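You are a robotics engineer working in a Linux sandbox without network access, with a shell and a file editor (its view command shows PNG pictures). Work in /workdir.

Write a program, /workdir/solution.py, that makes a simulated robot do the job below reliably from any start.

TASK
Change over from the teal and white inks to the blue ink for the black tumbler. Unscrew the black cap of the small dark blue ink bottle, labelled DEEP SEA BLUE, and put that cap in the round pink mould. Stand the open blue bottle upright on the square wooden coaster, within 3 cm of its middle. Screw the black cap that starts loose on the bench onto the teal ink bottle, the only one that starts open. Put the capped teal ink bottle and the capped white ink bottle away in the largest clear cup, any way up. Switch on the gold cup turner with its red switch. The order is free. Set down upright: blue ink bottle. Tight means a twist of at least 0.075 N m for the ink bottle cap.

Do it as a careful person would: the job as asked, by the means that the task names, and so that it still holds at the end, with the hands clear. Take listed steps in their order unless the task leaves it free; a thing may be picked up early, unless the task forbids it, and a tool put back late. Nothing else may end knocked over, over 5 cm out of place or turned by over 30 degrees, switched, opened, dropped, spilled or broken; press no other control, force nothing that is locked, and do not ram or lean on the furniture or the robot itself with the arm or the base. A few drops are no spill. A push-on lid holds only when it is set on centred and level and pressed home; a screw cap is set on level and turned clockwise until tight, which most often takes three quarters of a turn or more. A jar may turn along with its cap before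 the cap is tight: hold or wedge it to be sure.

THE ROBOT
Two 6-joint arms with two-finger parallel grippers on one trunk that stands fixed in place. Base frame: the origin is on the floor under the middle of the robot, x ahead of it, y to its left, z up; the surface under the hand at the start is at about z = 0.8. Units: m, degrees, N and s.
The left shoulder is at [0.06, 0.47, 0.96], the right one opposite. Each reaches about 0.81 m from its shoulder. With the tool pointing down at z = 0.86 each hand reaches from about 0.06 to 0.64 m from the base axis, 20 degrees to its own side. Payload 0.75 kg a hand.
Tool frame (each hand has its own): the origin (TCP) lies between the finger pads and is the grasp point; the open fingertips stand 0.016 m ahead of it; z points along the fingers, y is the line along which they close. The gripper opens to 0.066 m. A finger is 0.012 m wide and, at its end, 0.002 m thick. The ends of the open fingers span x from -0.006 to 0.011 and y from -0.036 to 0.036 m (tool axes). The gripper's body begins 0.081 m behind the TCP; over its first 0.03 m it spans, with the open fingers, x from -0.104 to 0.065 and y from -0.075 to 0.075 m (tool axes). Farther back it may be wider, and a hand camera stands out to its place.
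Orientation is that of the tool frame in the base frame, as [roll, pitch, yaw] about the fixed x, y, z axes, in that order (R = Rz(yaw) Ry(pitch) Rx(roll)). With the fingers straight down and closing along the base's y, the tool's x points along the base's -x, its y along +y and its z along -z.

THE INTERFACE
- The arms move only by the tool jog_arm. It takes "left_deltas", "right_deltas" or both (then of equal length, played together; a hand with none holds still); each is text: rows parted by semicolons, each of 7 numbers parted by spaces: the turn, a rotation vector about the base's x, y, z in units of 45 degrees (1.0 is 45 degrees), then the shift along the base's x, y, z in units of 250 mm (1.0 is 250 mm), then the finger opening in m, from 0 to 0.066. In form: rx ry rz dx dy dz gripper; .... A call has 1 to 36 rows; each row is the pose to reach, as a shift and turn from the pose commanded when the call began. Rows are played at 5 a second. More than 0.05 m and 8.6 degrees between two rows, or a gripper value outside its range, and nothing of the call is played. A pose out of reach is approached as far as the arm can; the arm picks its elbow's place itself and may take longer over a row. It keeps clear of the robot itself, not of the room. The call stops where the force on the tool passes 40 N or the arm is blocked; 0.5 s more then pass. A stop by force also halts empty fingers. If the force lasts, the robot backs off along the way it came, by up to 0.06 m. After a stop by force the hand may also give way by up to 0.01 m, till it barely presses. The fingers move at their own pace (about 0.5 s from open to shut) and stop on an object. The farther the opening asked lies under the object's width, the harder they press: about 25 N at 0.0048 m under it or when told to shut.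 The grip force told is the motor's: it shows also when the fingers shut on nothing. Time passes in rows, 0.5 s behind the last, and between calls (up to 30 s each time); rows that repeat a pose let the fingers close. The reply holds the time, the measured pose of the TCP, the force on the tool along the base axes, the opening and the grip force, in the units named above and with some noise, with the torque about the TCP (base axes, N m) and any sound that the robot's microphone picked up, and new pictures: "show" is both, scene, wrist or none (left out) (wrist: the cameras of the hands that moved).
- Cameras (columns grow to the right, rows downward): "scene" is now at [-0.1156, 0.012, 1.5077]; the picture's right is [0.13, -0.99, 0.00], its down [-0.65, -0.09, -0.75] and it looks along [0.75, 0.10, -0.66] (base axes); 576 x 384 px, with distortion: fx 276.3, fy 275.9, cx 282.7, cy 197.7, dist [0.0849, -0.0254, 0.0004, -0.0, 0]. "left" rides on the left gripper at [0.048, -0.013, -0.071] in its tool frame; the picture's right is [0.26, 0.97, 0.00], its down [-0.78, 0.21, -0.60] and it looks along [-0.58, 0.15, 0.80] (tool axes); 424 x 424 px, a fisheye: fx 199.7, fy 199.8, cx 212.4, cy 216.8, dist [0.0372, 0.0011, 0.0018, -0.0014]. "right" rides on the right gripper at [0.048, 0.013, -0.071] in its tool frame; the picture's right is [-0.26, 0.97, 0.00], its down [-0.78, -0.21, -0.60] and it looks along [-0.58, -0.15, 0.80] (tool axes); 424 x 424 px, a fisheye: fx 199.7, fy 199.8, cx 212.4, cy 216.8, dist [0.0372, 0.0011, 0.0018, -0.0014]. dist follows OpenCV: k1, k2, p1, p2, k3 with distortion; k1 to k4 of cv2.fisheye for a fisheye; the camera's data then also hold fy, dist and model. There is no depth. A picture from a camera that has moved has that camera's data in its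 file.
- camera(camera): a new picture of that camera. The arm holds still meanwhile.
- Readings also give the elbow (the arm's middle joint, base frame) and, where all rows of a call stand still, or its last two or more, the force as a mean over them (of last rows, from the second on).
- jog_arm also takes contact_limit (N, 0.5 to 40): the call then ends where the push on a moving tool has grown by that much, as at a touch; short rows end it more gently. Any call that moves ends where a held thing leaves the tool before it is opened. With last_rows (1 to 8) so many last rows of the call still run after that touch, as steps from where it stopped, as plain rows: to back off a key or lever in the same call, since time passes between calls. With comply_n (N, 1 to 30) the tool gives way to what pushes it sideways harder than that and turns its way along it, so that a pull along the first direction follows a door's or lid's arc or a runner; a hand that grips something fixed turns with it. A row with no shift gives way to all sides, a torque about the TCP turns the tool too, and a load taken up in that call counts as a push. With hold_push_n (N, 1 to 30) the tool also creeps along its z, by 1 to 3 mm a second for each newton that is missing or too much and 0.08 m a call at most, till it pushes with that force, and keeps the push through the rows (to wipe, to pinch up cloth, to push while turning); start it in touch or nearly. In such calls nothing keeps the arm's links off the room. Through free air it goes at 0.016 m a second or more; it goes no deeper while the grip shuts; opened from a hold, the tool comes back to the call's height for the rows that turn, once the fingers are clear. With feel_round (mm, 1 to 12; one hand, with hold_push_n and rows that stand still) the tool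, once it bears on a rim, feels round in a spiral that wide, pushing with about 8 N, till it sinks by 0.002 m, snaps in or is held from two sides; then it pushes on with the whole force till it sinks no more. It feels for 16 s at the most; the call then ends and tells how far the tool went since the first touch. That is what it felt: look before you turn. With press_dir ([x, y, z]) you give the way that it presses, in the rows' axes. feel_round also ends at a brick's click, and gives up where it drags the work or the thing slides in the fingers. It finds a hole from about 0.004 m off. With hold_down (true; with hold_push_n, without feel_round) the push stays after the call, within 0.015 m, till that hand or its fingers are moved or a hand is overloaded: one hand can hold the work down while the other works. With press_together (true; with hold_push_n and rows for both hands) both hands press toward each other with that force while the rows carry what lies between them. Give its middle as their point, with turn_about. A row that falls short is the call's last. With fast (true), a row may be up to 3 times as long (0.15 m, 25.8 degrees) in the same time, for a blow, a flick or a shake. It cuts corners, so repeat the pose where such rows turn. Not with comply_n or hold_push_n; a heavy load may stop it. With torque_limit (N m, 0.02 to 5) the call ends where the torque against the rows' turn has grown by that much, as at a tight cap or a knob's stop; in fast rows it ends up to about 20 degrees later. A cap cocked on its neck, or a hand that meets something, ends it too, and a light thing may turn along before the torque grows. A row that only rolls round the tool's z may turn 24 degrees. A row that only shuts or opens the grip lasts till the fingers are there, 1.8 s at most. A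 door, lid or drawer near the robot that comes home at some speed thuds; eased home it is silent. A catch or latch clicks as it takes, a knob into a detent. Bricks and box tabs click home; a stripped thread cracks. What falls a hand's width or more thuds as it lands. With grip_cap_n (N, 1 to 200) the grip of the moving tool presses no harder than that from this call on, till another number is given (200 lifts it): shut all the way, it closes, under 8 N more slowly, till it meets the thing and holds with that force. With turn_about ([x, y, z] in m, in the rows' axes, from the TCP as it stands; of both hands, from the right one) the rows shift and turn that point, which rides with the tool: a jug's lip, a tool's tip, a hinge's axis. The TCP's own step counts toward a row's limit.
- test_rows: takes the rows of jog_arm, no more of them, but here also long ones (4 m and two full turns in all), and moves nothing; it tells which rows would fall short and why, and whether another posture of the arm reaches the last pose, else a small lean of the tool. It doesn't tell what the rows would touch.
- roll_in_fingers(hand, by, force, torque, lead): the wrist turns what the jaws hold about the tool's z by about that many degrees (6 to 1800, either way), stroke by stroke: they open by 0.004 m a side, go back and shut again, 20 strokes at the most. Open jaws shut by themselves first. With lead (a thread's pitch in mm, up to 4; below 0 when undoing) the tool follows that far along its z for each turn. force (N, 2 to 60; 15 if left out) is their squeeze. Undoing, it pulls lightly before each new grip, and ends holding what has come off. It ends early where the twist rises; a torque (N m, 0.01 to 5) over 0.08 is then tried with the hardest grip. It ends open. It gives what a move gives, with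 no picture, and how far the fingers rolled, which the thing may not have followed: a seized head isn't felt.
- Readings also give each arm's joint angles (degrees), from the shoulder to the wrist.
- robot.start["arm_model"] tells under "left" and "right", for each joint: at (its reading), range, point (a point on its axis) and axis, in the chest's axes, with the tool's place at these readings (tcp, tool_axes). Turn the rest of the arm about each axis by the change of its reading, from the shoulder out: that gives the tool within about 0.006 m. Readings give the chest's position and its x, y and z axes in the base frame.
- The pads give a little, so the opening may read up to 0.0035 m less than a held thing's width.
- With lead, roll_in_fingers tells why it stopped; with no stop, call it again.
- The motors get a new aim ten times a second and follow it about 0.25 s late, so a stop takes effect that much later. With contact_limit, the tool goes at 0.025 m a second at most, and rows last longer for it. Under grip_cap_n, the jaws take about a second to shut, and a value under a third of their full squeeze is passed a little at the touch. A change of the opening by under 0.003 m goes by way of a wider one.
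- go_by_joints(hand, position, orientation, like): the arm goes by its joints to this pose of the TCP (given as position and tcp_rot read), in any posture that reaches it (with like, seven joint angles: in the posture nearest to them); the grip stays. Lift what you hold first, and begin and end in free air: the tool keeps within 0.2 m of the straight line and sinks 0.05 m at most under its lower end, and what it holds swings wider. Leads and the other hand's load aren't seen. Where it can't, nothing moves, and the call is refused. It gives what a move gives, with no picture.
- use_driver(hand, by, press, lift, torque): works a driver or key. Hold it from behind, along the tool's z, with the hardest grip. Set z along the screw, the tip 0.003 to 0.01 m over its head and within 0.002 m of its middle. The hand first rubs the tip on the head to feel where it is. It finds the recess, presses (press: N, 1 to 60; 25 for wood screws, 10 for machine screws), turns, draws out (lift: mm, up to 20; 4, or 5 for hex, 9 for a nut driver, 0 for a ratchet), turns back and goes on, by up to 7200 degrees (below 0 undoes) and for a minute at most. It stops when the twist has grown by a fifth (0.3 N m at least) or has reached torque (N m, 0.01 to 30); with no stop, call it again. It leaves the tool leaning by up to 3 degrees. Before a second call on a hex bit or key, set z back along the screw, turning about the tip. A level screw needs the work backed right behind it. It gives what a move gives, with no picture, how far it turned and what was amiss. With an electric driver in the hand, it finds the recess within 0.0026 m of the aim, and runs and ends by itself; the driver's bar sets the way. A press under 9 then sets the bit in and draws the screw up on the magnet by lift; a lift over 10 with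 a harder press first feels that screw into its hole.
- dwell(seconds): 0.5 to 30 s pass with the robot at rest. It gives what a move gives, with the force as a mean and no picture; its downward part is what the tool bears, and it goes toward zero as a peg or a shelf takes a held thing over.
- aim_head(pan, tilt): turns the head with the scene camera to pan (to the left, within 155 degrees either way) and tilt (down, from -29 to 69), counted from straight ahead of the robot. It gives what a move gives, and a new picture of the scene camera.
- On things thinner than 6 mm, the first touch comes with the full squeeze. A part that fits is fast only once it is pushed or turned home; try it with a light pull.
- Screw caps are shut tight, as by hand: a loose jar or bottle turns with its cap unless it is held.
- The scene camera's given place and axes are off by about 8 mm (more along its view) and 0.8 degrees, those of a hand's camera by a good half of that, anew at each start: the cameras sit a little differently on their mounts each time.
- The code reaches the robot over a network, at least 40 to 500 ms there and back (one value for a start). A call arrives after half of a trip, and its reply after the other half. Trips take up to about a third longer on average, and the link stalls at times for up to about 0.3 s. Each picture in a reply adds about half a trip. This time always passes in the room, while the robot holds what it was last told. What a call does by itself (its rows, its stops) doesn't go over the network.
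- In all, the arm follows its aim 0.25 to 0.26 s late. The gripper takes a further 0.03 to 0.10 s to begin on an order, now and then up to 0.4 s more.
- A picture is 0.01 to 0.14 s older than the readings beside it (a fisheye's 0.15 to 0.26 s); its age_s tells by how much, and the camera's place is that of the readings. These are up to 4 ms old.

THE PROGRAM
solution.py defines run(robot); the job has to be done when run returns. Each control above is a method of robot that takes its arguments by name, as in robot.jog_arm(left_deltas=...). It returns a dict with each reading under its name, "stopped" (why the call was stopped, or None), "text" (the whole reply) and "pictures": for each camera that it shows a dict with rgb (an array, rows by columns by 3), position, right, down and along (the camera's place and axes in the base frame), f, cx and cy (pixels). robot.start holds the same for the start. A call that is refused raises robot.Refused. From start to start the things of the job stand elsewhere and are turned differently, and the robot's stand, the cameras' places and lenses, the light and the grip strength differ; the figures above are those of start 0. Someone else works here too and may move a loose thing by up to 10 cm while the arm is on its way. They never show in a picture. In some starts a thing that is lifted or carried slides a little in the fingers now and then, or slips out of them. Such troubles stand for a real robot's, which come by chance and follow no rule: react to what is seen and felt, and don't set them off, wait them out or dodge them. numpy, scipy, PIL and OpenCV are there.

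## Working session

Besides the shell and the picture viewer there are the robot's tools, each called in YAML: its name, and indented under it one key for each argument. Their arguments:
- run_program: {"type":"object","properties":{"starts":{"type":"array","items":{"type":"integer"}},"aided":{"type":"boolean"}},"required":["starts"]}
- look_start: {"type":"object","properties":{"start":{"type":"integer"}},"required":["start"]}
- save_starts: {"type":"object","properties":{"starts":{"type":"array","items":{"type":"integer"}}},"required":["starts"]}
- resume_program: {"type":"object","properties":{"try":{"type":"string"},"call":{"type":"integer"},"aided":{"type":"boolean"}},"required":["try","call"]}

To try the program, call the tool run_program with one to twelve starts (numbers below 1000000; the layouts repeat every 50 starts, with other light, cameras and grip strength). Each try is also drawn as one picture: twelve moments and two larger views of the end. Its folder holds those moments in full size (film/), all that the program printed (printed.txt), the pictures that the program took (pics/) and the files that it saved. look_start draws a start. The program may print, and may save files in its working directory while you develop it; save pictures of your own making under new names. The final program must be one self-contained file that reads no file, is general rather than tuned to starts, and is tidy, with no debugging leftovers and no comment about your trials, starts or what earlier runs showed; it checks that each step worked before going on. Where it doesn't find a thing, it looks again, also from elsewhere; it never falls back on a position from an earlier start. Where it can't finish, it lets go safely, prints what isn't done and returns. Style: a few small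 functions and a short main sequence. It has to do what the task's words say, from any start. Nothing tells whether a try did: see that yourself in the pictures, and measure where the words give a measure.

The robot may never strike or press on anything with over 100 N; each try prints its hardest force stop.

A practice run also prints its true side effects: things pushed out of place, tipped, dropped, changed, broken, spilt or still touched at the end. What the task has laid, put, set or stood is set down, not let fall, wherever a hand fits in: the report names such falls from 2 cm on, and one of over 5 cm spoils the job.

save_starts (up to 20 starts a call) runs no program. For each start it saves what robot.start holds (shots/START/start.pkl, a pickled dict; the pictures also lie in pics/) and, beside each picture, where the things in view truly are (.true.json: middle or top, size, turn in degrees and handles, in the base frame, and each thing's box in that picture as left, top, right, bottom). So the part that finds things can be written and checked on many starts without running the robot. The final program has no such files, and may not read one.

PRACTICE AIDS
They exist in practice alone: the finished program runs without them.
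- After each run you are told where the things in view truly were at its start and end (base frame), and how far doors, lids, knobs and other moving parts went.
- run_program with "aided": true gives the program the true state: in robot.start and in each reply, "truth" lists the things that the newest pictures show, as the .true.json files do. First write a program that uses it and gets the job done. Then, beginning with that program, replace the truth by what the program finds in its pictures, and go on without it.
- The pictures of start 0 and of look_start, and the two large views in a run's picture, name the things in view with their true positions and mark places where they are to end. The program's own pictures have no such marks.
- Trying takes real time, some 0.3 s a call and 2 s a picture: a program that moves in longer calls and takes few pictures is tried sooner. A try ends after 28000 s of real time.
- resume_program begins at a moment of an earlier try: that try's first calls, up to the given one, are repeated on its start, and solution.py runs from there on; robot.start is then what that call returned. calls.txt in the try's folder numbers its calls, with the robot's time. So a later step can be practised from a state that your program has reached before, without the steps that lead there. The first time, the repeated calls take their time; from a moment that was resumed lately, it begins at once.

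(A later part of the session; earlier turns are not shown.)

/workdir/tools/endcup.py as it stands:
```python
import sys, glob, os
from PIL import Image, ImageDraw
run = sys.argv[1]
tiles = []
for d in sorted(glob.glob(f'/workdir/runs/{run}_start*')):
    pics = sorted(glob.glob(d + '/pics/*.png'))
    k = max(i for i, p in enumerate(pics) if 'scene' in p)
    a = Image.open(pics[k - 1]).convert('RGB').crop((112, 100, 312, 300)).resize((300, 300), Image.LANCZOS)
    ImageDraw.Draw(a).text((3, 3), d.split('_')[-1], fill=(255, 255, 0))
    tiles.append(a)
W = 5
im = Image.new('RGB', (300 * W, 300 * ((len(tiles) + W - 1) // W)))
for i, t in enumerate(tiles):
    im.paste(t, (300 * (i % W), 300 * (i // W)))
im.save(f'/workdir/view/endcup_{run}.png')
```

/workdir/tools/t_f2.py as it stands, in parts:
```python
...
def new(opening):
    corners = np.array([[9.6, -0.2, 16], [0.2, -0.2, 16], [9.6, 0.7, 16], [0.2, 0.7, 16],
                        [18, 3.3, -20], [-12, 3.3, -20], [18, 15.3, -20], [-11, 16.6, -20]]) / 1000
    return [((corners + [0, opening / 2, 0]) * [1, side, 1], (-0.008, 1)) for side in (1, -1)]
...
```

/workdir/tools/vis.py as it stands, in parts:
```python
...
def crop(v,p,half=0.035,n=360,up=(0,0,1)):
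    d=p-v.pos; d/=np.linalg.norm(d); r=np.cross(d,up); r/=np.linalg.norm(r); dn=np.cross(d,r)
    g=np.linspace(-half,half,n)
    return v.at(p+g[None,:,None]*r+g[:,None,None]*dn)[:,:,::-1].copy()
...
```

View /workdir/view/endcup_038.png

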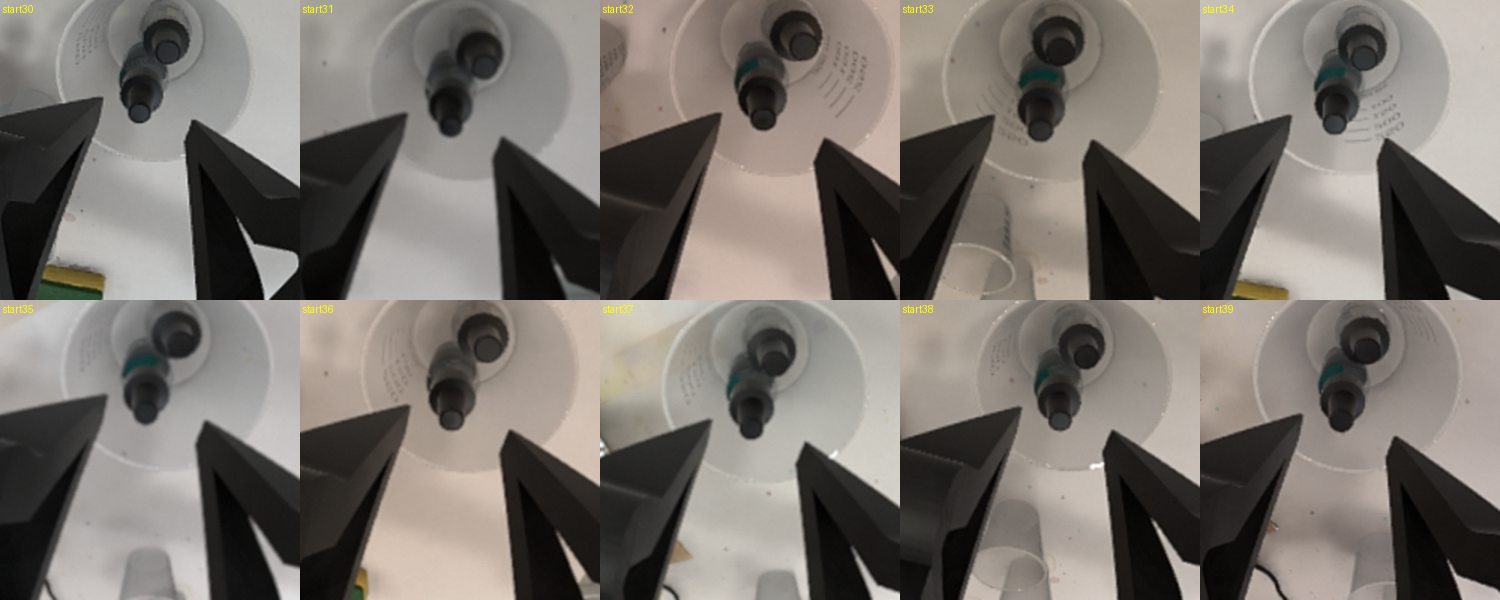

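run_program:
  starts: [40,41,42,43,44,45,46,47,48,49]

```text
start 40: the program ran to its end; ended at 516 s after 298 calls; force stops 0; side effects: none; picture: runs/039_start40/film.png
truly, at the start (base frame, m): blue ink bottle middle [0.4, -0.1, 0.843], turned -90.0 degrees; coaster mould middle [0.388, -0.297, 0.807], turned -109.0 degrees; wooden coaster middle [0.529, -0.272, 0.806], turned 1.0 degrees; teal ink bottle middle [0.513, -0.095, 0.843], turned 161.0 degrees; large mixing cup middle [0.483, 0.278, 0.845], turned -178.0 degrees; white ink bottle middle [0.4, 0.25, 0.843], turned -90.0 degrees; ink bottle cap middle [0.4, 0.25, 0.873], turned -90.0 degrees; ink bottle cap middle [0.42, 0.13, 0.817], turned -90.0 degrees; ink bottle cap middle [0.4, -0.1, 0.873], turned -90.0 degrees
truly, at the end (base frame, m): blue ink bottle middle [0.523, -0.274, 0.855], turned -47.0 degrees; coaster mould middle [0.39, -0.293, 0.807], turned -109.0 degrees; wooden coaster middle [0.529, -0.272, 0.806], turned 1.0 degrees; teal ink bottle middle [0.496, 0.291, 0.847], turned 175.0 degrees; large mixing cup middle [0.489, 0.276, 0.845], turned -172.0 degrees; white ink bottle middle [0.484, 0.264, 0.847], turned 149.0 degrees; turner switch middle [0.75, 0.254, 0.941], turned to 12.0 degrees (shut -12.0, open 12.0); ink bottle cap middle [0.382, -0.296, 0.821], turned -172.0 degrees; ink bottle cap middle [0.496, 0.291, 0.877], turned -142.0 degrees; ink bottle cap middle [0.484, 0.264, 0.877], turned 149.0 degrees; mixing cup middle [0.625, 0.455, 0.833], turned -108.0 degrees; mixing cup middle [0.615, 0.37, 0.833], turned -94.0 degrees
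truly, parts that move: turner switch turns from -12 (shut) to 12 (open) degrees: -12 at the start, -12 to 12 on the way, 12 at the end; drive socket turns from 0 (shut) to 360 (open) degrees: 0 at the start, 0 to 140.3 on the way, 140.3 at the end

start 41: the program ran to its end; ended at 536 s after 297 calls; force stops 0; side effects: none; picture: runs/039_start41/film.png
truly, at the start (base frame, m): blue ink bottle middle [0.3, -0.15, 0.843], turned -90.0 degrees; coaster mould middle [0.292, -0.446, 0.807], turned 172.0 degrees; wooden coaster middle [0.395, -0.152, 0.806], turned 13.0 degrees; teal ink bottle middle [0.381, -0.012, 0.843], turned -28.0 degrees; large mixing cup middle [0.432, 0.122, 0.845], turned -123.0 degrees; white ink bottle middle [0.3, 0.2, 0.843], turned -90.0 degrees; turner switch middle [0.65, 0.204, 0.941], turned to -12.0 degrees (shut -12.0, open 12.0); ink bottle cap middle [0.3, 0.2, 0.873], turned -90.0 degrees; ink bottle cap middle [0.32, 0.08, 0.817], turned -90.0 degrees; ink bottle cap middle [0.596, -0.479, 0.873], turned -69.0 degrees; ink bottle cap middle [0.597, -0.423, 0.873], turned -89.0 degrees; ink bottle cap middle [0.596, -0.529, 0.873], turned -91.0 degrees; mixing cup middle [0.515, 0.32, 0.833], turned -94.0 degrees; ink bottle cap middle [0.3, -0.15, 0.873], turned -90.0 degrees; drive socket middle [0.65, 0.153, 0.896], turned to 0.0 degrees (shut 0.0, open 360.0); orange ink bottle middle [0.596, -0.479, 0.843], turned -69.0 degrees
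truly, at the end (base frame, m): blue ink bottle middle [0.399, -0.148, 0.855], turned -75.0 degrees; coaster mould middle [0.292, -0.452, 0.807], turned 173.0 degrees; wooden coaster middle [0.395, -0.152, 0.806], turned 13.0 degrees; teal ink bottle middle [0.443, 0.132, 0.847], turned -81.0 degrees; large mixing cup middle [0.435, 0.12, 0.845], turned -124.0 degrees; white ink bottle middle [0.427, 0.107, 0.847], turned -88.0 degrees; turner switch middle [0.65, 0.204, 0.941], turned to 12.0 degrees (shut -12.0, open 12.0); ink bottle cap middle [0.293, -0.451, 0.821], turned 94.0 degrees; mixing cup middle [0.525, 0.405, 0.833], turned -108.0 degrees; sponge middle [0.52, 0.56, 0.816]; mixing cup middle [0.515, 0.32, 0.833], turned -94.0 degrees; ink bottle cap middle [0.596, -0.479, 0.873], turned -69.0 degrees; ink bottle cap middle [0.597, -0.423, 0.873], turned -89.0 degrees; ink bottle cap middle [0.596, -0.529, 0.873], turned -91.0 degrees; used cup middle [0.5, 0.675, 0.833], turned -110.0 degrees; orange ink bottle middle [0.596, -0.479, 0.843], turned -69.0 degrees
truly, parts that move: turner switch turns from -12 (shut) to 12 (open) degrees: -12 at the start, -12 to 12 on the way, 12 at the end; drive socket turns from 0 (shut) to 360 (open) degrees: 0 at the start, 0 to 88.7 on the way, 88.7 at the end
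loosen_blue_cap: it was not found

start 42: the program ran to its end; ended at 442 s after 290 calls; force stops 0; side effects: none; picture: runs/039_start42/film.png
truly, at the start (base frame, m): blue ink bottle middle [0.3, -0.05, 0.843], turned -90.0 degrees; coaster mould middle [0.272, -0.144, 0.807], turned 85.0 degrees; wooden coaster middle [0.419, -0.26, 0.806], turned 98.0 degrees; teal ink bottle middle [0.401, -0.008, 0.843], turned -3.0 degrees; large mixing cup middle [0.404, 0.259, 0.845], turned 76.0 degrees; white ink bottle middle [0.3, 0.3, 0.843], turned -90.0 degrees; turner switch middle [0.65, 0.304, 0.941], turned to -12.0 degrees (shut -12.0, open 12.0); ink bottle cap middle [0.3, 0.3, 0.873], turned -90.0 degrees; ink bottle cap middle [0.32, 0.18, 0.817], turned -90.0 degrees; ink bottle cap middle [0.596, -0.429, 0.873], turned -91.0 degrees; ink bottle cap middle [0.3, -0.05, 0.873], turned -90.0 degrees; ink bottle cap middle [0.596, -0.379, 0.873], turned -69.0 degrees; ink bottle cap middle [0.597, -0.323, 0.873], turned -89.0 degrees; yellow ink bottle middle [0.596, -0.429, 0.843], turned -91.0 degrees
truly, at the end (base frame, m): blue ink bottle middle [0.418, -0.263, 0.855], turned -54.0 degrees; coaster mould middle [0.272, -0.144, 0.807], turned 85.0 degrees; wooden coaster middle [0.419, -0.26, 0.806], turned 98.0 degrees; teal ink bottle middle [0.42, 0.272, 0.847], turned -47.0 degrees; large mixing cup middle [0.411, 0.26, 0.845], turned 75.0 degrees; white ink bottle middle [0.405, 0.248, 0.847], turned -95.0 degrees; turner switch middle [0.65, 0.304, 0.941], turned to 12.0 degrees (shut -12.0, open 12.0); ink bottle cap middle [0.42, 0.272, 0.877], turned -143.0 degrees; ink bottle cap middle [0.405, 0.248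, 0.877], turned -95.0 degrees; mixing cup middle [0.515, 0.42, 0.833], turned -94.0 degrees; mixing cup middle [0.525, 0.505, 0.833], turned -108.0 degrees; ink bottle cap middle [0.596, -0.429, 0.873], turned -91.0 degrees; ink bottle cap middle [0.596, -0.379, 0.873], turned -69.0 degrees; ink bottle cap middle [0.597, -0.323, 0.873], turned -89.0 degrees; yellow ink bottle middle [0.596, -0.429, 0.843], turned -91.0 degrees; sponge middle [0.52, 0.66, 0.816]
truly, parts that move: turner switch turns from -12 (shut) to 12 (open) degrees: -12 at the start, -12 to 12 on the way, 12 at the end; drive socket turns from 0 (shut) to 360 (open) degrees: 0 at the start, 0 to 81.1 on the way, 81.1 at the end

start 43: the program ran to its end; ended at 492 s after 277 calls; force stops 0; side effects: none; picture: runs/039_start43/film.png
truly, at the start (base frame, m): blue ink bottle middle [0.3, -0.2, 0.843], turned -90.0 degrees; coaster mould middle [0.284, -0.465, 0.807], turned -165.0 degrees; wooden coaster middle [0.364, -0.294, 0.806], turned -167.0 degrees; teal ink bottle middle [0.434, -0.06, 0.843], turned -119.0 degrees; large mixing cup middle [0.441, 0.109, 0.845], turned -83.0 degrees; white ink bottle middle [0.3, 0.15, 0.843], turned -90.0 degrees; turner switch middle [0.65, 0.154, 0.941], turned to -12.0 degrees (shut -12.0, open 12.0); ink bottle cap middle [0.3, 0.15, 0.873], turned -90.0 degrees; ink bottle cap middle [0.3, -0.2, 0.873], turned -90.0 degrees; ink bottle cap middle [0.32, 0.03, 0.817], turned -90.0 degrees
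truly, at the end (base frame, m): blue ink bottle middle [0.371, -0.291, 0.855], turned -42.0 degrees; coaster mould middle [0.284, -0.465, 0.807], turned -165.0 degrees; wooden coaster middle [0.365, -0.294, 0.806], turned -167.0 degrees; teal ink bottle middle [0.454, 0.122, 0.847], turned -129.0 degrees; large mixing cup middle [0.444, 0.109, 0.845], turned -82.0 degrees; white ink bottle middle [0.436, 0.096, 0.847], turned -78.0 degrees; turner switch middle [0.65, 0.154, 0.941], turned to 12.0 degrees (shut -12.0, open 12.0); ink bottle cap middle [0.291, -0.468, 0.821], turned 155.0 degrees; sponge middle [0.52, 0.51, 0.816]; mixing cup middle [0.525, 0.355, 0.833], turned -108.0 degrees; used cup middle [0.5, 0.625, 0.833], turned -110.0 degrees; ink bottle cap middle [0.597, -0.473, 0.873], turned -89.0 degrees; ink bottle cap middle [0.596, -0.529, 0.873], turned -69.0 degrees; ink bottle cap middle [0.596, -0.579, 0.873], turned -91.0 degrees; mixing cup middle [0.515, 0.27, 0.833], turned -94.0 degrees; red ink bottle middle [0.597, -0.473, 0.843], turned -89.0 degrees
truly, parts that move: turner switch turns from -12 (shut) to 12 (open) degrees: -12 at the start, -12 to 12 on the way, 12 at the end; drive socket turns from 0 (shut) to 360 (open) degrees: 0 at the start, 0 to 86 on the way, 86 at the end

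start 44: the program ran to its end; ended at 408 s after 246 calls; force stops 0; side effects: none; picture: runs/039_start44/film.png
truly, at the start (base frame, m): blue ink bottle middle [0.3, -0.05, 0.843], turned -90.0 degrees; coaster mould middle [0.313, -0.261, 0.807], turned 176.0 degrees; wooden coaster middle [0.402, -0.094, 0.806], turned 116.0 degrees; teal ink bottle middle [0.313, 0.054, 0.843], turned 33.0 degrees; large mixing cup middle [0.4, 0.293, 0.845], turned 139.0 degrees; white ink bottle middle [0.3, 0.3, 0.843], turned -90.0 degrees; turner switch middle [0.65, 0.304, 0.941], turned to -12.0 degrees (shut -12.0, open 12.0); ink bottle cap middle [0.3, 0.3, 0.873], turned -90.0 degrees; ink bottle cap middle [0.32, 0.18, 0.817], turned -90.0 degrees; ink bottle cap middle [0.596, -0.429, 0.873], turned -91.0 degrees; mixing cup middle [0.515, 0.42, 0.833], turned -94.0 degrees; ink bottle cap middle [0.596, -0.379, 0.873], turned -69.0 degrees; drive socket middle [0.65, 0.253, 0.896], turned to 0.0 degrees (shut 0.0, open 360.0); ink bottle cap middle [0.597, -0.323, 0.873], turned -89.0 degrees; yellow ink bottle middle [0.596, -0.429, 0.843], turned -91.0 degrees; ink bottle cap middle [0.3, -0.05, 0.873], turned -90.0 degrees
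truly, at the end (base frame, m): blue ink bottle middle [0.399, -0.097, 0.855], turned -32.0 degrees; coaster mould middle [0.312, -0.262, 0.807], turned 177.0 degrees; wooden coaster middle [0.402, -0.094, 0.806], turned 116.0 degrees; teal ink bottle middle [0.415, 0.302, 0.847], turned 13.0 degrees; large mixing cup middle [0.407, 0.291, 0.845], turned 139.0 degrees; white ink bottle middle [0.398, 0.278, 0.847], turned -84.0 degrees; turner switch middle [0.65, 0.304, 0.941], turned to 12.0 degrees (shut -12.0, open 12.0); ink bottle cap middle [0.415, 0.302, 0.877], turned -117.0 degrees; ink bottle cap middle [0.398, 0.278, 0.877], turned -84.0 degrees; mixing cup middle [0.515, 0.42, 0.833], turned -94.0 degrees; mixing cup middle [0.525, 0.505, 0.833], turned -108.0 degrees; ink bottle cap middle [0.308, -0.259, 0.821], turned 177.0 degrees; ink bottle cap middle [0.596, -0.429, 0.873], turned -91.0 degrees; ink bottle cap middle [0.596, -0.379, 0.873], turned -69.0 degrees; sponge middle [0.52, 0.66, 0.816]; ink bottle cap middle [0.597, -0.323, 0.873], turned -89.0 degrees
truly, parts that move: turner switch turns from -12 (shut) to 12 (open) degrees: -12 at the start, -12 to 12 on the way, 12 at the end; drive socket turns from 0 (shut) to 360 (open) degrees: 0 at the start, 0 to 83.6 on the way, 83.6 at the end

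start 45: the program ran to its end; ended at 379 s after 243 calls; force stops 0; side effects: none; picture: runs/039_start45/film.png
truly, at the start (base frame, m): blue ink bottle middle [0.3, -0.05, 0.843], turned -90.0 degrees; coaster mould middle [0.259, -0.203, 0.807], turned -74.0 degrees; wooden coaster middle [0.429, -0.097, 0.806], turned 160.0 degrees; teal ink bottle middle [0.315, 0.122, 0.843], turned 157.0 degrees; large mixing cup middle [0.376, 0.341, 0.845], turned -100.0 degrees; white ink bottle middle [0.3, 0.3, 0.843], turned -90.0 degrees; turner switch middle [0.65, 0.304, 0.941], turned to -12.0 degrees (shut -12.0, open 12.0); ink bottle cap middle [0.3, 0.3, 0.873], turned -90.0 degrees; ink bottle cap middle [0.32, 0.18, 0.817], turned -90.0 degrees; ink bottle cap middle [0.596, -0.429, 0.873], turned -91.0 degrees; ink bottle cap middle [0.596, -0.379, 0.873], turned -69.0 degrees; mixing cup middle [0.515, 0.42, 0.833], turned -94.0 degrees; ink bottle cap middle [0.597, -0.323, 0.873], turned -89.0 degrees; yellow ink bottle middle [0.596, -0.429, 0.843], turned -91.0 degrees
truly, at the end (base frame, m): blue ink bottle middle [0.43, -0.098, 0.855], turned -39.0 degrees; coaster mould middle [0.259, -0.203, 0.807], turned -74.0 degrees; wooden coaster middle [0.429, -0.097, 0.806], turned 160.0 degrees; teal ink bottle middle [0.386, 0.357, 0.847], turned 127.0 degrees; large mixing cup middle [0.38, 0.342, 0.845], turned -100.0 degrees; white ink bottle middle [0.375, 0.327, 0.847], turned -68.0 degrees; turner switch middle [0.65, 0.304, 0.941], turned to 12.0 degrees (shut -12.0, open 12.0); ink bottle cap middle [0.386, 0.357, 0.877], turned 34.0 degrees; ink bottle cap middle [0.375, 0.327, 0.877], turned -68.0 degrees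; mixing cup middle [0.515, 0.42, 0.833], turned -94.0 degrees; mixing cup middle [0.525, 0.505, 0.833], turned -108.0 degrees; ink bottle cap middle [0.596, -0.429, 0.873], turned -91.0 degrees; ink bottle cap middle [0.596, -0.379, 0.873], turned -69.0 degrees; ink bottle cap middle [0.256, -0.203, 0.821], turned -179.0 degrees; ink bottle cap middle [0.597, -0.323, 0.873], turned -89.0 degrees; yellow ink bottle middle [0.596, -0.429, 0.843], turned -91.0 degrees
truly, parts that move: turner switch turns from -12 (shut) to 12 (open) degrees: -12 at the start, -12 to 12 on the way, 12 at the end; drive socket turns from 0 (shut) to 360 (open) degrees: 0 at the start, 0 to 80.2 on the way, 80.2 at the end; kitchen scale tare button slides from 0 (shut) to 2 (open) mm: -0 at the start, -0 to -0 on the way, -0 at the end

start 46: the program ran to its end; ended at 523 s after 253 calls; force stops 0; side effects: none; picture: runs/039_start46/film.png
truly, at the start (base frame, m): blue ink bottle middle [0.3, -0.05, 0.843], turned -90.0 degrees; coaster mould middle [0.258, -0.262, 0.807], turned -106.0 degrees; wooden coaster middle [0.418, -0.219, 0.806], turned -135.0 degrees; teal ink bottle middle [0.339, 0.119, 0.843], turned 130.0 degrees; large mixing cup middle [0.376, 0.407, 0.845], turned -7.0 degrees; white ink bottle middle [0.3, 0.3, 0.843], turned -90.0 degrees; turner switch middle [0.65, 0.304, 0.941], turned to -12.0 degrees (shut -12.0, open 12.0); ink bottle cap middle [0.3, 0.3, 0.873], turned -90.0 degrees; ink bottle cap middle [0.32, 0.18, 0.817], turned -90.0 degrees; ink bottle cap middle [0.3, -0.05, 0.873], turned -90.0 degrees; ink bottle cap middle [0.596, -0.429, 0.873], turned -91.0 degrees; ink bottle cap middle [0.596, -0.379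, 0.873], turned -69.0 degrees; ink bottle cap middle [0.597, -0.323, 0.873], turned -89.0 degrees; yellow ink bottle middle [0.596, -0.429, 0.843], turned -91.0 degrees
truly, at the end (base frame, m): blue ink bottle middle [0.41, -0.22, 0.855], turned -49.0 degrees; coaster mould middle [0.258, -0.262, 0.807], turned -106.0 degrees; wooden coaster middle [0.418, -0.219, 0.806], turned -135.0 degrees; teal ink bottle middle [0.386, 0.422, 0.847], turned 126.0 degrees; large mixing cup middle [0.382, 0.409, 0.845], turned -2.0 degrees; white ink bottle middle [0.381, 0.393, 0.847], turned -64.0 degrees; turner switch middle [0.65, 0.304, 0.941], turned to 12.0 degrees (shut -12.0, open 12.0); ink bottle cap middle [0.386, 0.422, 0.877], turned 54.0 degrees; ink bottle cap middle [0.381, 0.393, 0.877], turned -64.0 degrees; mixing cup middle [0.515, 0.42, 0.833], turned -94.0 degrees; mixing cup middle [0.525, 0.505, 0.833], turned -108.0 degrees; ink bottle cap middle [0.247, -0.265, 0.821], turned 171.0 degrees; ink bottle cap middle [0.596, -0.429, 0.873], turned -91.0 degrees; ink bottle cap middle [0.596, -0.379, 0.873], turned -69.0 degrees; ink bottle cap middle [0.597, -0.323, 0.873], turned -89.0 degrees; yellow ink bottle middle [0.596, -0.429, 0.843], turned -91.0 degrees
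truly, parts that move: turner switch turns from -12 (shut) to 12 (open) degrees: -12 at the start, -12 to 12 on the way, 12 at the end; drive socket turns from 0 (shut) to 360 (open) degrees: 0 at the start, 0 to 92.2 on the way, 92.2 at the end; kitchen scale tare button slides from 0 (shut) to 2 (open) mm: -0 at the start, -0 to -0 on the way, -0 at the end

start 47: the program ran to its end; ended at 431 s after 264 calls; force stops 0; side effects: none; picture: runs/039_start47/film.png
truly, at the start (base frame, m): blue ink bottle middle [0.3, -0.05, 0.843], turned -90.0 degrees; coaster mould middle [0.287, -0.272, 0.807], turned -174.0 degrees; wooden coaster middle [0.395, -0.075, 0.806], turned 90.0 degrees; teal ink bottle middle [0.274, 0.102, 0.843], turned -18.0 degrees; large mixing cup middle [0.448, 0.271, 0.845], turned 44.0 degrees; white ink bottle middle [0.3, 0.3, 0.843], turned -90.0 degrees; turner switch middle [0.65, 0.304, 0.941], turned to -12.0 degrees (shut -12.0, open 12.0); ink bottle cap middle [0.3, 0.3, 0.873], turned -90.0 degrees; ink bottle cap middle [0.32, 0.18, 0.817], turned -90.0 degrees; ink bottle cap middle [0.3, -0.05, 0.873], turned -90.0 degrees; ink bottle cap middle [0.596, -0.429, 0.873], turned -91.0 degrees; ink bottle cap middle [0.596, -0.379, 0.873], turned -69.0 degrees; ink bottle cap middle [0.597, -0.323, 0.873], turned -89.0 degrees; yellow ink bottle middle [0.596, -0.429, 0.843], turned -91.0 degrees
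truly, at the end (base frame, m): blue ink bottle middle [0.392, -0.076, 0.855], turned -49.0 degrees; coaster mould middle [0.288, -0.271, 0.807], turned -174.0 degrees; wooden coaster middle [0.395, -0.075, 0.806], turned 90.0 degrees; teal ink bottle middle [0.464, 0.283, 0.847], turned -49.0 degrees; large mixing cup middle [0.455, 0.269, 0.845], turned 38.0 degrees; white ink bottle middle [0.449, 0.255, 0.847], turned -89.0 degrees; turner switch middle [0.65, 0.304, 0.941], turned to 12.0 degrees (shut -12.0, open 12.0); ink bottle cap middle [0.464, 0.283, 0.877], turned -10.0 degrees; ink bottle cap middle [0.449, 0.255, 0.877], turned -89.0 degrees; mixing cup middle [0.515, 0.42, 0.833], turned -94.0 degrees; mixing cup middle [0.525, 0.505, 0.833], turned -108.0 degrees; ink bottle cap middle [0.277, -0.271, 0.821], turned 165.0 degrees; ink bottle cap middle [0.596, -0.429, 0.873], turned -91.0 degrees; ink bottle cap middle [0.596, -0.379, 0.873], turned -69.0 degrees; sponge middle [0.52, 0.66, 0.816]; ink bottle cap middle [0.597, -0.323, 0.873], turned -89.0 degrees
truly, parts that move: turner switch turns from -12 (shut) to 12 (open) degrees: -12 at the start, -12 to 12 on the way, 12 at the end; drive socket turns from 0 (shut) to 360 (open) degrees: 0 at the start, 0 to 76.3 on the way, 76.3 at the end

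start 48: the program ran to its end; ended at 465 s after 256 calls; force stops 0; side effects: none; picture: runs/039_start48/film.png
truly, at the start (base frame, m): blue ink bottle middle [0.3, -0.05, 0.843], turned -90.0 degrees; coaster mould middle [0.244, -0.156, 0.807], turned 179.0 degrees; wooden coaster middle [0.429, -0.206, 0.806], turned -166.0 degrees; teal ink bottle middle [0.362, 0.24, 0.843], turned 54.0 degrees; large mixing cup middle [0.368, 0.396, 0.845], turned -125.0 degrees; white ink bottle middle [0.3, 0.3, 0.843], turned -90.0 degrees; turner switch middle [0.65, 0.304, 0.941], turned to -12.0 degrees (shut -12.0, open 12.0); ink bottle cap middle [0.3, 0.3, 0.873], turned -90.0 degrees; ink bottle cap middle [0.32, 0.18, 0.817], turned -90.0 degrees; ink bottle cap middle [0.596, -0.429, 0.873], turned -91.0 degrees; ink bottle cap middle [0.596, -0.379, 0.873], turned -69.0 degrees; mixing cup middle [0.515, 0.42, 0.833], turned -94.0 degrees; ink bottle cap middle [0.597, -0.323, 0.873], turned -89.0 degrees; yellow ink bottle middle [0.596, -0.429, 0.843], turned -91.0 degrees
truly, at the end (base frame, m): blue ink bottle middle [0.423, -0.208, 0.855], turned -53.0 degrees; coaster mould middle [0.245, -0.155, 0.807], turned 179.0 degrees; wooden coaster middle [0.429, -0.206, 0.806], turned -166.0 degrees; teal ink bottle middle [0.376, 0.411, 0.847], turned 15.0 degrees; large mixing cup middle [0.372, 0.397, 0.845], turned -123.0 degrees; white ink bottle middle [0.372, 0.381, 0.847], turned -70.0 degrees; turner switch middle [0.65, 0.304, 0.941], turned to 12.0 degrees (shut -12.0, open 12.0); ink bottle cap middle [0.376, 0.411, 0.877], turned -91.0 degrees; ink bottle cap middle [0.372, 0.381, 0.877], turned -70.0 degrees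; mixing cup middle [0.515, 0.42, 0.833], turned -94.0 degrees; mixing cup middle [0.525, 0.505, 0.833], turned -108.0 degrees; ink bottle cap middle [0.596, -0.429, 0.873], turned -91.0 degrees; ink bottle cap middle [0.596, -0.379, 0.873], turned -69.0 degrees; ink bottle cap middle [0.597, -0.323, 0.873], turned -89.0 degrees; sponge middle [0.52, 0.66, 0.816]; yellow ink bottle middle [0.596, -0.429, 0.843], turned -91.0 degrees
truly, parts that move: turner switch turns from -12 (shut) to 12 (open) degrees: -12 at the start, -12 to 12 on the way, 12 at the end; drive socket turns from 0 (shut) to 360 (open) degrees: 0 at the start, 0 to 89.8 on the way, 89.8 at the end; kitchen scale tare button slides from 0 (shut) to 2 (open) mm: -0 at the start, -0 to -0 on the way, -0 at the end

start 49: the program ran to its end; ended at 442 s after 272 calls; force stops 0; side effects: none; picture: runs/039_start49/film.png
truly, at the start (base frame, m): blue ink bottle middle [0.3, -0.15, 0.843], turned -90.0 degrees; coaster mould middle [0.322, -0.413, 0.807], turned -41.0 degrees; wooden coaster middle [0.428, -0.232, 0.806], turned -111.0 degrees; teal ink bottle middle [0.351, -0.11, 0.843], turned -124.0 degrees; large mixing cup middle [0.43, 0.192, 0.845], turned 124.0 degrees; white ink bottle middle [0.3, 0.2, 0.843], turned -90.0 degrees; turner switch middle [0.65, 0.204, 0.941], turned to -12.0 degrees (shut -12.0, open 12.0); ink bottle cap middle [0.3, -0.15, 0.873], turned -90.0 degrees; ink bottle cap middle [0.3, 0.2, 0.873], turned -90.0 degrees; ink bottle cap middle [0.32, 0.08, 0.817], turned -90.0 degrees
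truly, at the end (base frame, m): blue ink bottle middle [0.431, -0.231, 0.855], turned -10.0 degrees; coaster mould middle [0.325, -0.408, 0.807], turned -42.0 degrees; wooden coaster middle [0.428, -0.232, 0.806], turned -111.0 degrees; teal ink bottle middle [0.443, 0.201, 0.847], turned -117.0 degrees; large mixing cup middle [0.434, 0.189, 0.845], turned 130.0 degrees; white ink bottle middle [0.427, 0.175, 0.847], turned -69.0 degrees; turner switch middle [0.651, 0.204, 0.941], turned to 12.0 degrees (shut -12.0, open 12.0); ink bottle cap middle [0.324, -0.408, 0.821], turned -172.0 degrees; mixing cup middle [0.525, 0.405, 0.833], turned -108.0 degrees; sponge middle [0.52, 0.56, 0.816]; ink bottle cap middle [0.595, -0.479, 0.873], turned -69.0 degrees; ink bottle cap middle [0.597, -0.423, 0.873], turned -89.0 degrees; mixing cup middle [0.515, 0.32, 0.833], turned -94.0 degrees; ink bottle cap middle [0.596, -0.529, 0.873], turned -91.0 degrees; ink bottle cap middle [0.443, 0.201, 0.877], turned -12.0 degrees; used cup middle [0.5, 0.675, 0.833], turned -110.0 degrees
truly, parts that move: turner switch turns from -12 (shut) to 12 (open) degrees: -12 at the start, -12 to 12 on the way, 12 at the end; drive socket turns from 0 (shut) to 360 (open) degrees: 0 at the start, 0 to 81.8 on the way, 81.8 at the end
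```

```bash
cd /workdir; python3 tools/endcup.py 039; cat > tools/lastscene.py <<'E'
import sys, glob
from PIL import Image, ImageDraw
run = sys.argv[1]
tiles = []
for d in sorted(glob.glob(f'/workdir/runs/{run}_start*')):
    p = sorted(glob.glob(d + '/film/*.png'))[-1]
    a = Image.open(p).convert('RGB')
    w, h = a.size
    a = a.crop((int(w*.28), int(h*.36), int(w*.85), int(h*.68))).resize((656, 246), Image.LANCZOS)
    ImageDraw.Draw(a).text((3, 3), d.split('_')[-1], fill=(255, 255, 0))
    tiles.append(a)
W = 2
im = Image.new('RGB', (656 * W, 246 * ((len(tiles) + W - 1) // W)))
for i, t in enumerate(tiles):
    im.paste(t, (656 * (i % W), 246 * (i // W)))
im.save(f'/workdir/view/last_{run}.png')
E
python3 tools/lastscene.py 039; ls runs/039_start41/pics | grep png | sed -n 1,45p | tr '\n' ' '
```

```text
000_left.png 000_right.png 000_scene.png 002_scene.png 003_left.png 004_right.png 005_scene.png 010_left.png 014_left.png 016_left.png 020_left.png 022_left.png 025_left.png 027_left.png 033_left.png 036_left.png 038_left.png 041_left.png 051_left.png 052_left.png 057_scene.png 065_right.png 069_right.png 071_right.png 077_right.png 081_right.png 086_scene.png 092_right.png 096_right.png 098_right.png 102_right.png 104_right.png 106_right.png 109_right.png 120_right.png 122_right.png 124_right.png 127_right.png 143_right.png 147_right.png 154_right.png 156_right.png 159_right.png 164_right.png 168_right.png 
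```

View /workdir/view/endcup_039.png

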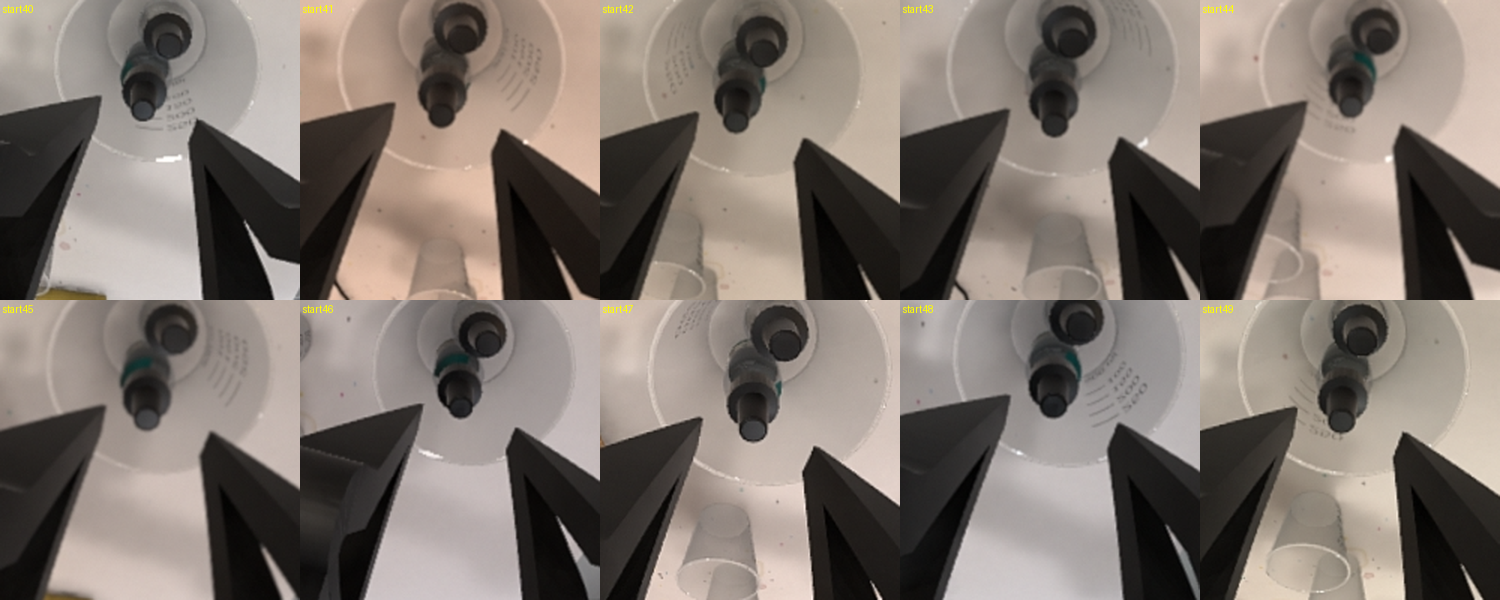

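View /workdir/view/last_039.png

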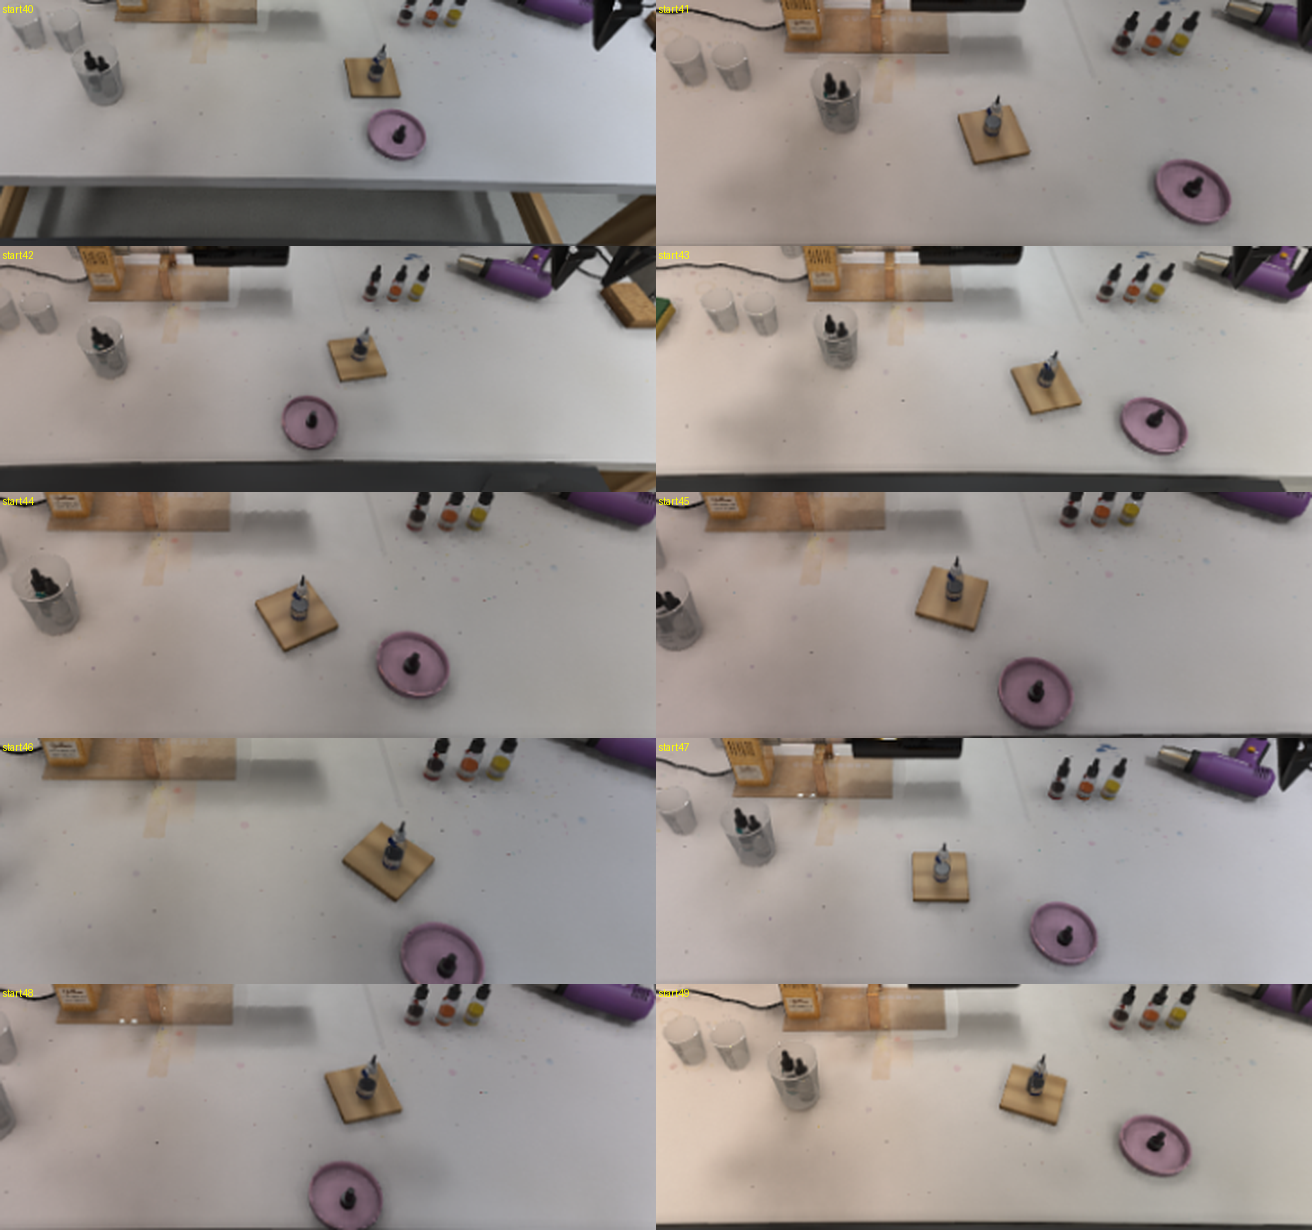

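```bash
cd /workdir; cat > tools/sheet.py <<'E'
import sys, glob
from PIL import Image, ImageDraw
d, lo, hi = sys.argv[1], int(sys.argv[2]), int(sys.argv[3])
tiles = []
for p in sorted(glob.glob(f'/workdir/runs/{d}/pics/*.png')):
    n = int(p.split('/')[-1][:3])
    if lo <= n <= hi:
        a = Image.open(p).convert('RGB')
        if 'scene' in p:
            a = a.crop((128, 60, 448, 300))
        else:
            a = a.crop((62, 62, 362, 362))
        a = a.resize((300, 300), Image.LANCZOS)
        ImageDraw.Draw(a).text((3, 3), p.split('/')[-1], fill=(255, 255, 0))
        tiles.append(a)
W = 5
im = Image.new('RGB', (300 * W, 300 * ((len(tiles) + W - 1) // W)))
for i, t in enumerate(tiles):
    im.paste(t, (300 * (i % W), 300 * (i // W)))
im.save(f'/workdir/view/{sys.argv[4]}.png')
E
python3 tools/sheet.py 039_start41 57 98 a41; ls runs/038_start36/pics | grep png | tr '\n' ' '; echo; ls runs/039_start40/pics | grep png | tr '\n' ' '; python3 tools/sheet.py 039_start40 5 70 a40
```

```text
000_left.png 000_right.png 000_scene.png 002_scene.png 003_left.png 004_right.png 005_scene.png 010_left.png 014_left.png 016_left.png 020_left.png 022_left.png 024_left.png 027_left.png 033_left.png 035_left.png 038_left.png 040_left.png 050_left.png 051_left.png 056_scene.png 062_right.png 065_right.png 068_right.png 071_right.png 073_right.png 075_right.png 078_right.png 080_right.png 092_right.png 094_right.png 096_right.png 098_right.png 116_right.png 121_right.png 128_right.png 131_right.png 133_right.png 139_right.png 142_right.png 152_right.png 157_scene.png 162_left.png 165_left.png 167_left.png 169_left.png 172_left.png 174_left.png 181_left.png 183_left.png 187_left.png 189_left.png 191_left.png 193_left.png 203_left.png 209_left.png 211_left.png 228_scene.png 234_left.png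 236_left.png 239_left.png 241_left.png 244_left.png 246_left.png 253_left.png 255_left.png 258_left.png 260_left.png 262_left.png 264_left.png 274_left.png 282_left.png 284_left.png 294_left.png 296_left.png 299_left.png 301_left.png 315_left.png 317_left.png 319_left.png 321_left.png 330_left.png 331_left.png 335_scene.png 341_left.png 345_left.png 347_left.png 
000_left.png 000_right.png 000_scene.png 002_scene.png 003_left.png 004_right.png 005_scene.png 011_left.png 014_left.png 017_left.png 020_left.png 022_left.png 024_left.png 032_left.png 035_left.png 037_left.png 040_left.png 050_left.png 051_left.png 056_scene.png 062_right.png 065_right.png 068_right.png 071_right.png 073_right.png 075_right.png 078_right.png 080_right.png 093_right.png 095_right.png 097_right.png 100_right.png 120_right.png 126_right.png 133_right.png 135_right.png 137_right.png 145_right.png 151_right.png 163_right.png 168_scene.png 173_left.png 184_right.png 187_right.png 189_right.png 192_right.png 195_right.png 197_right.png 199_right.png 220_left.png 222_left.png 225_left.png 228_left.png 230_left.png 236_left.png 239_left.png 242_left.png 244_left.png 246_left.png 248_left.png 257_left.png 265_left.png 267_left.png 277_left.png 279_left.png 282_left.png 284_left.png 298_left.png 300_left.png 303_left.png 305_left.png 313_left.png 314_left.png 318_scene.png 324_left.png 328_left.png 330_left.png 
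```

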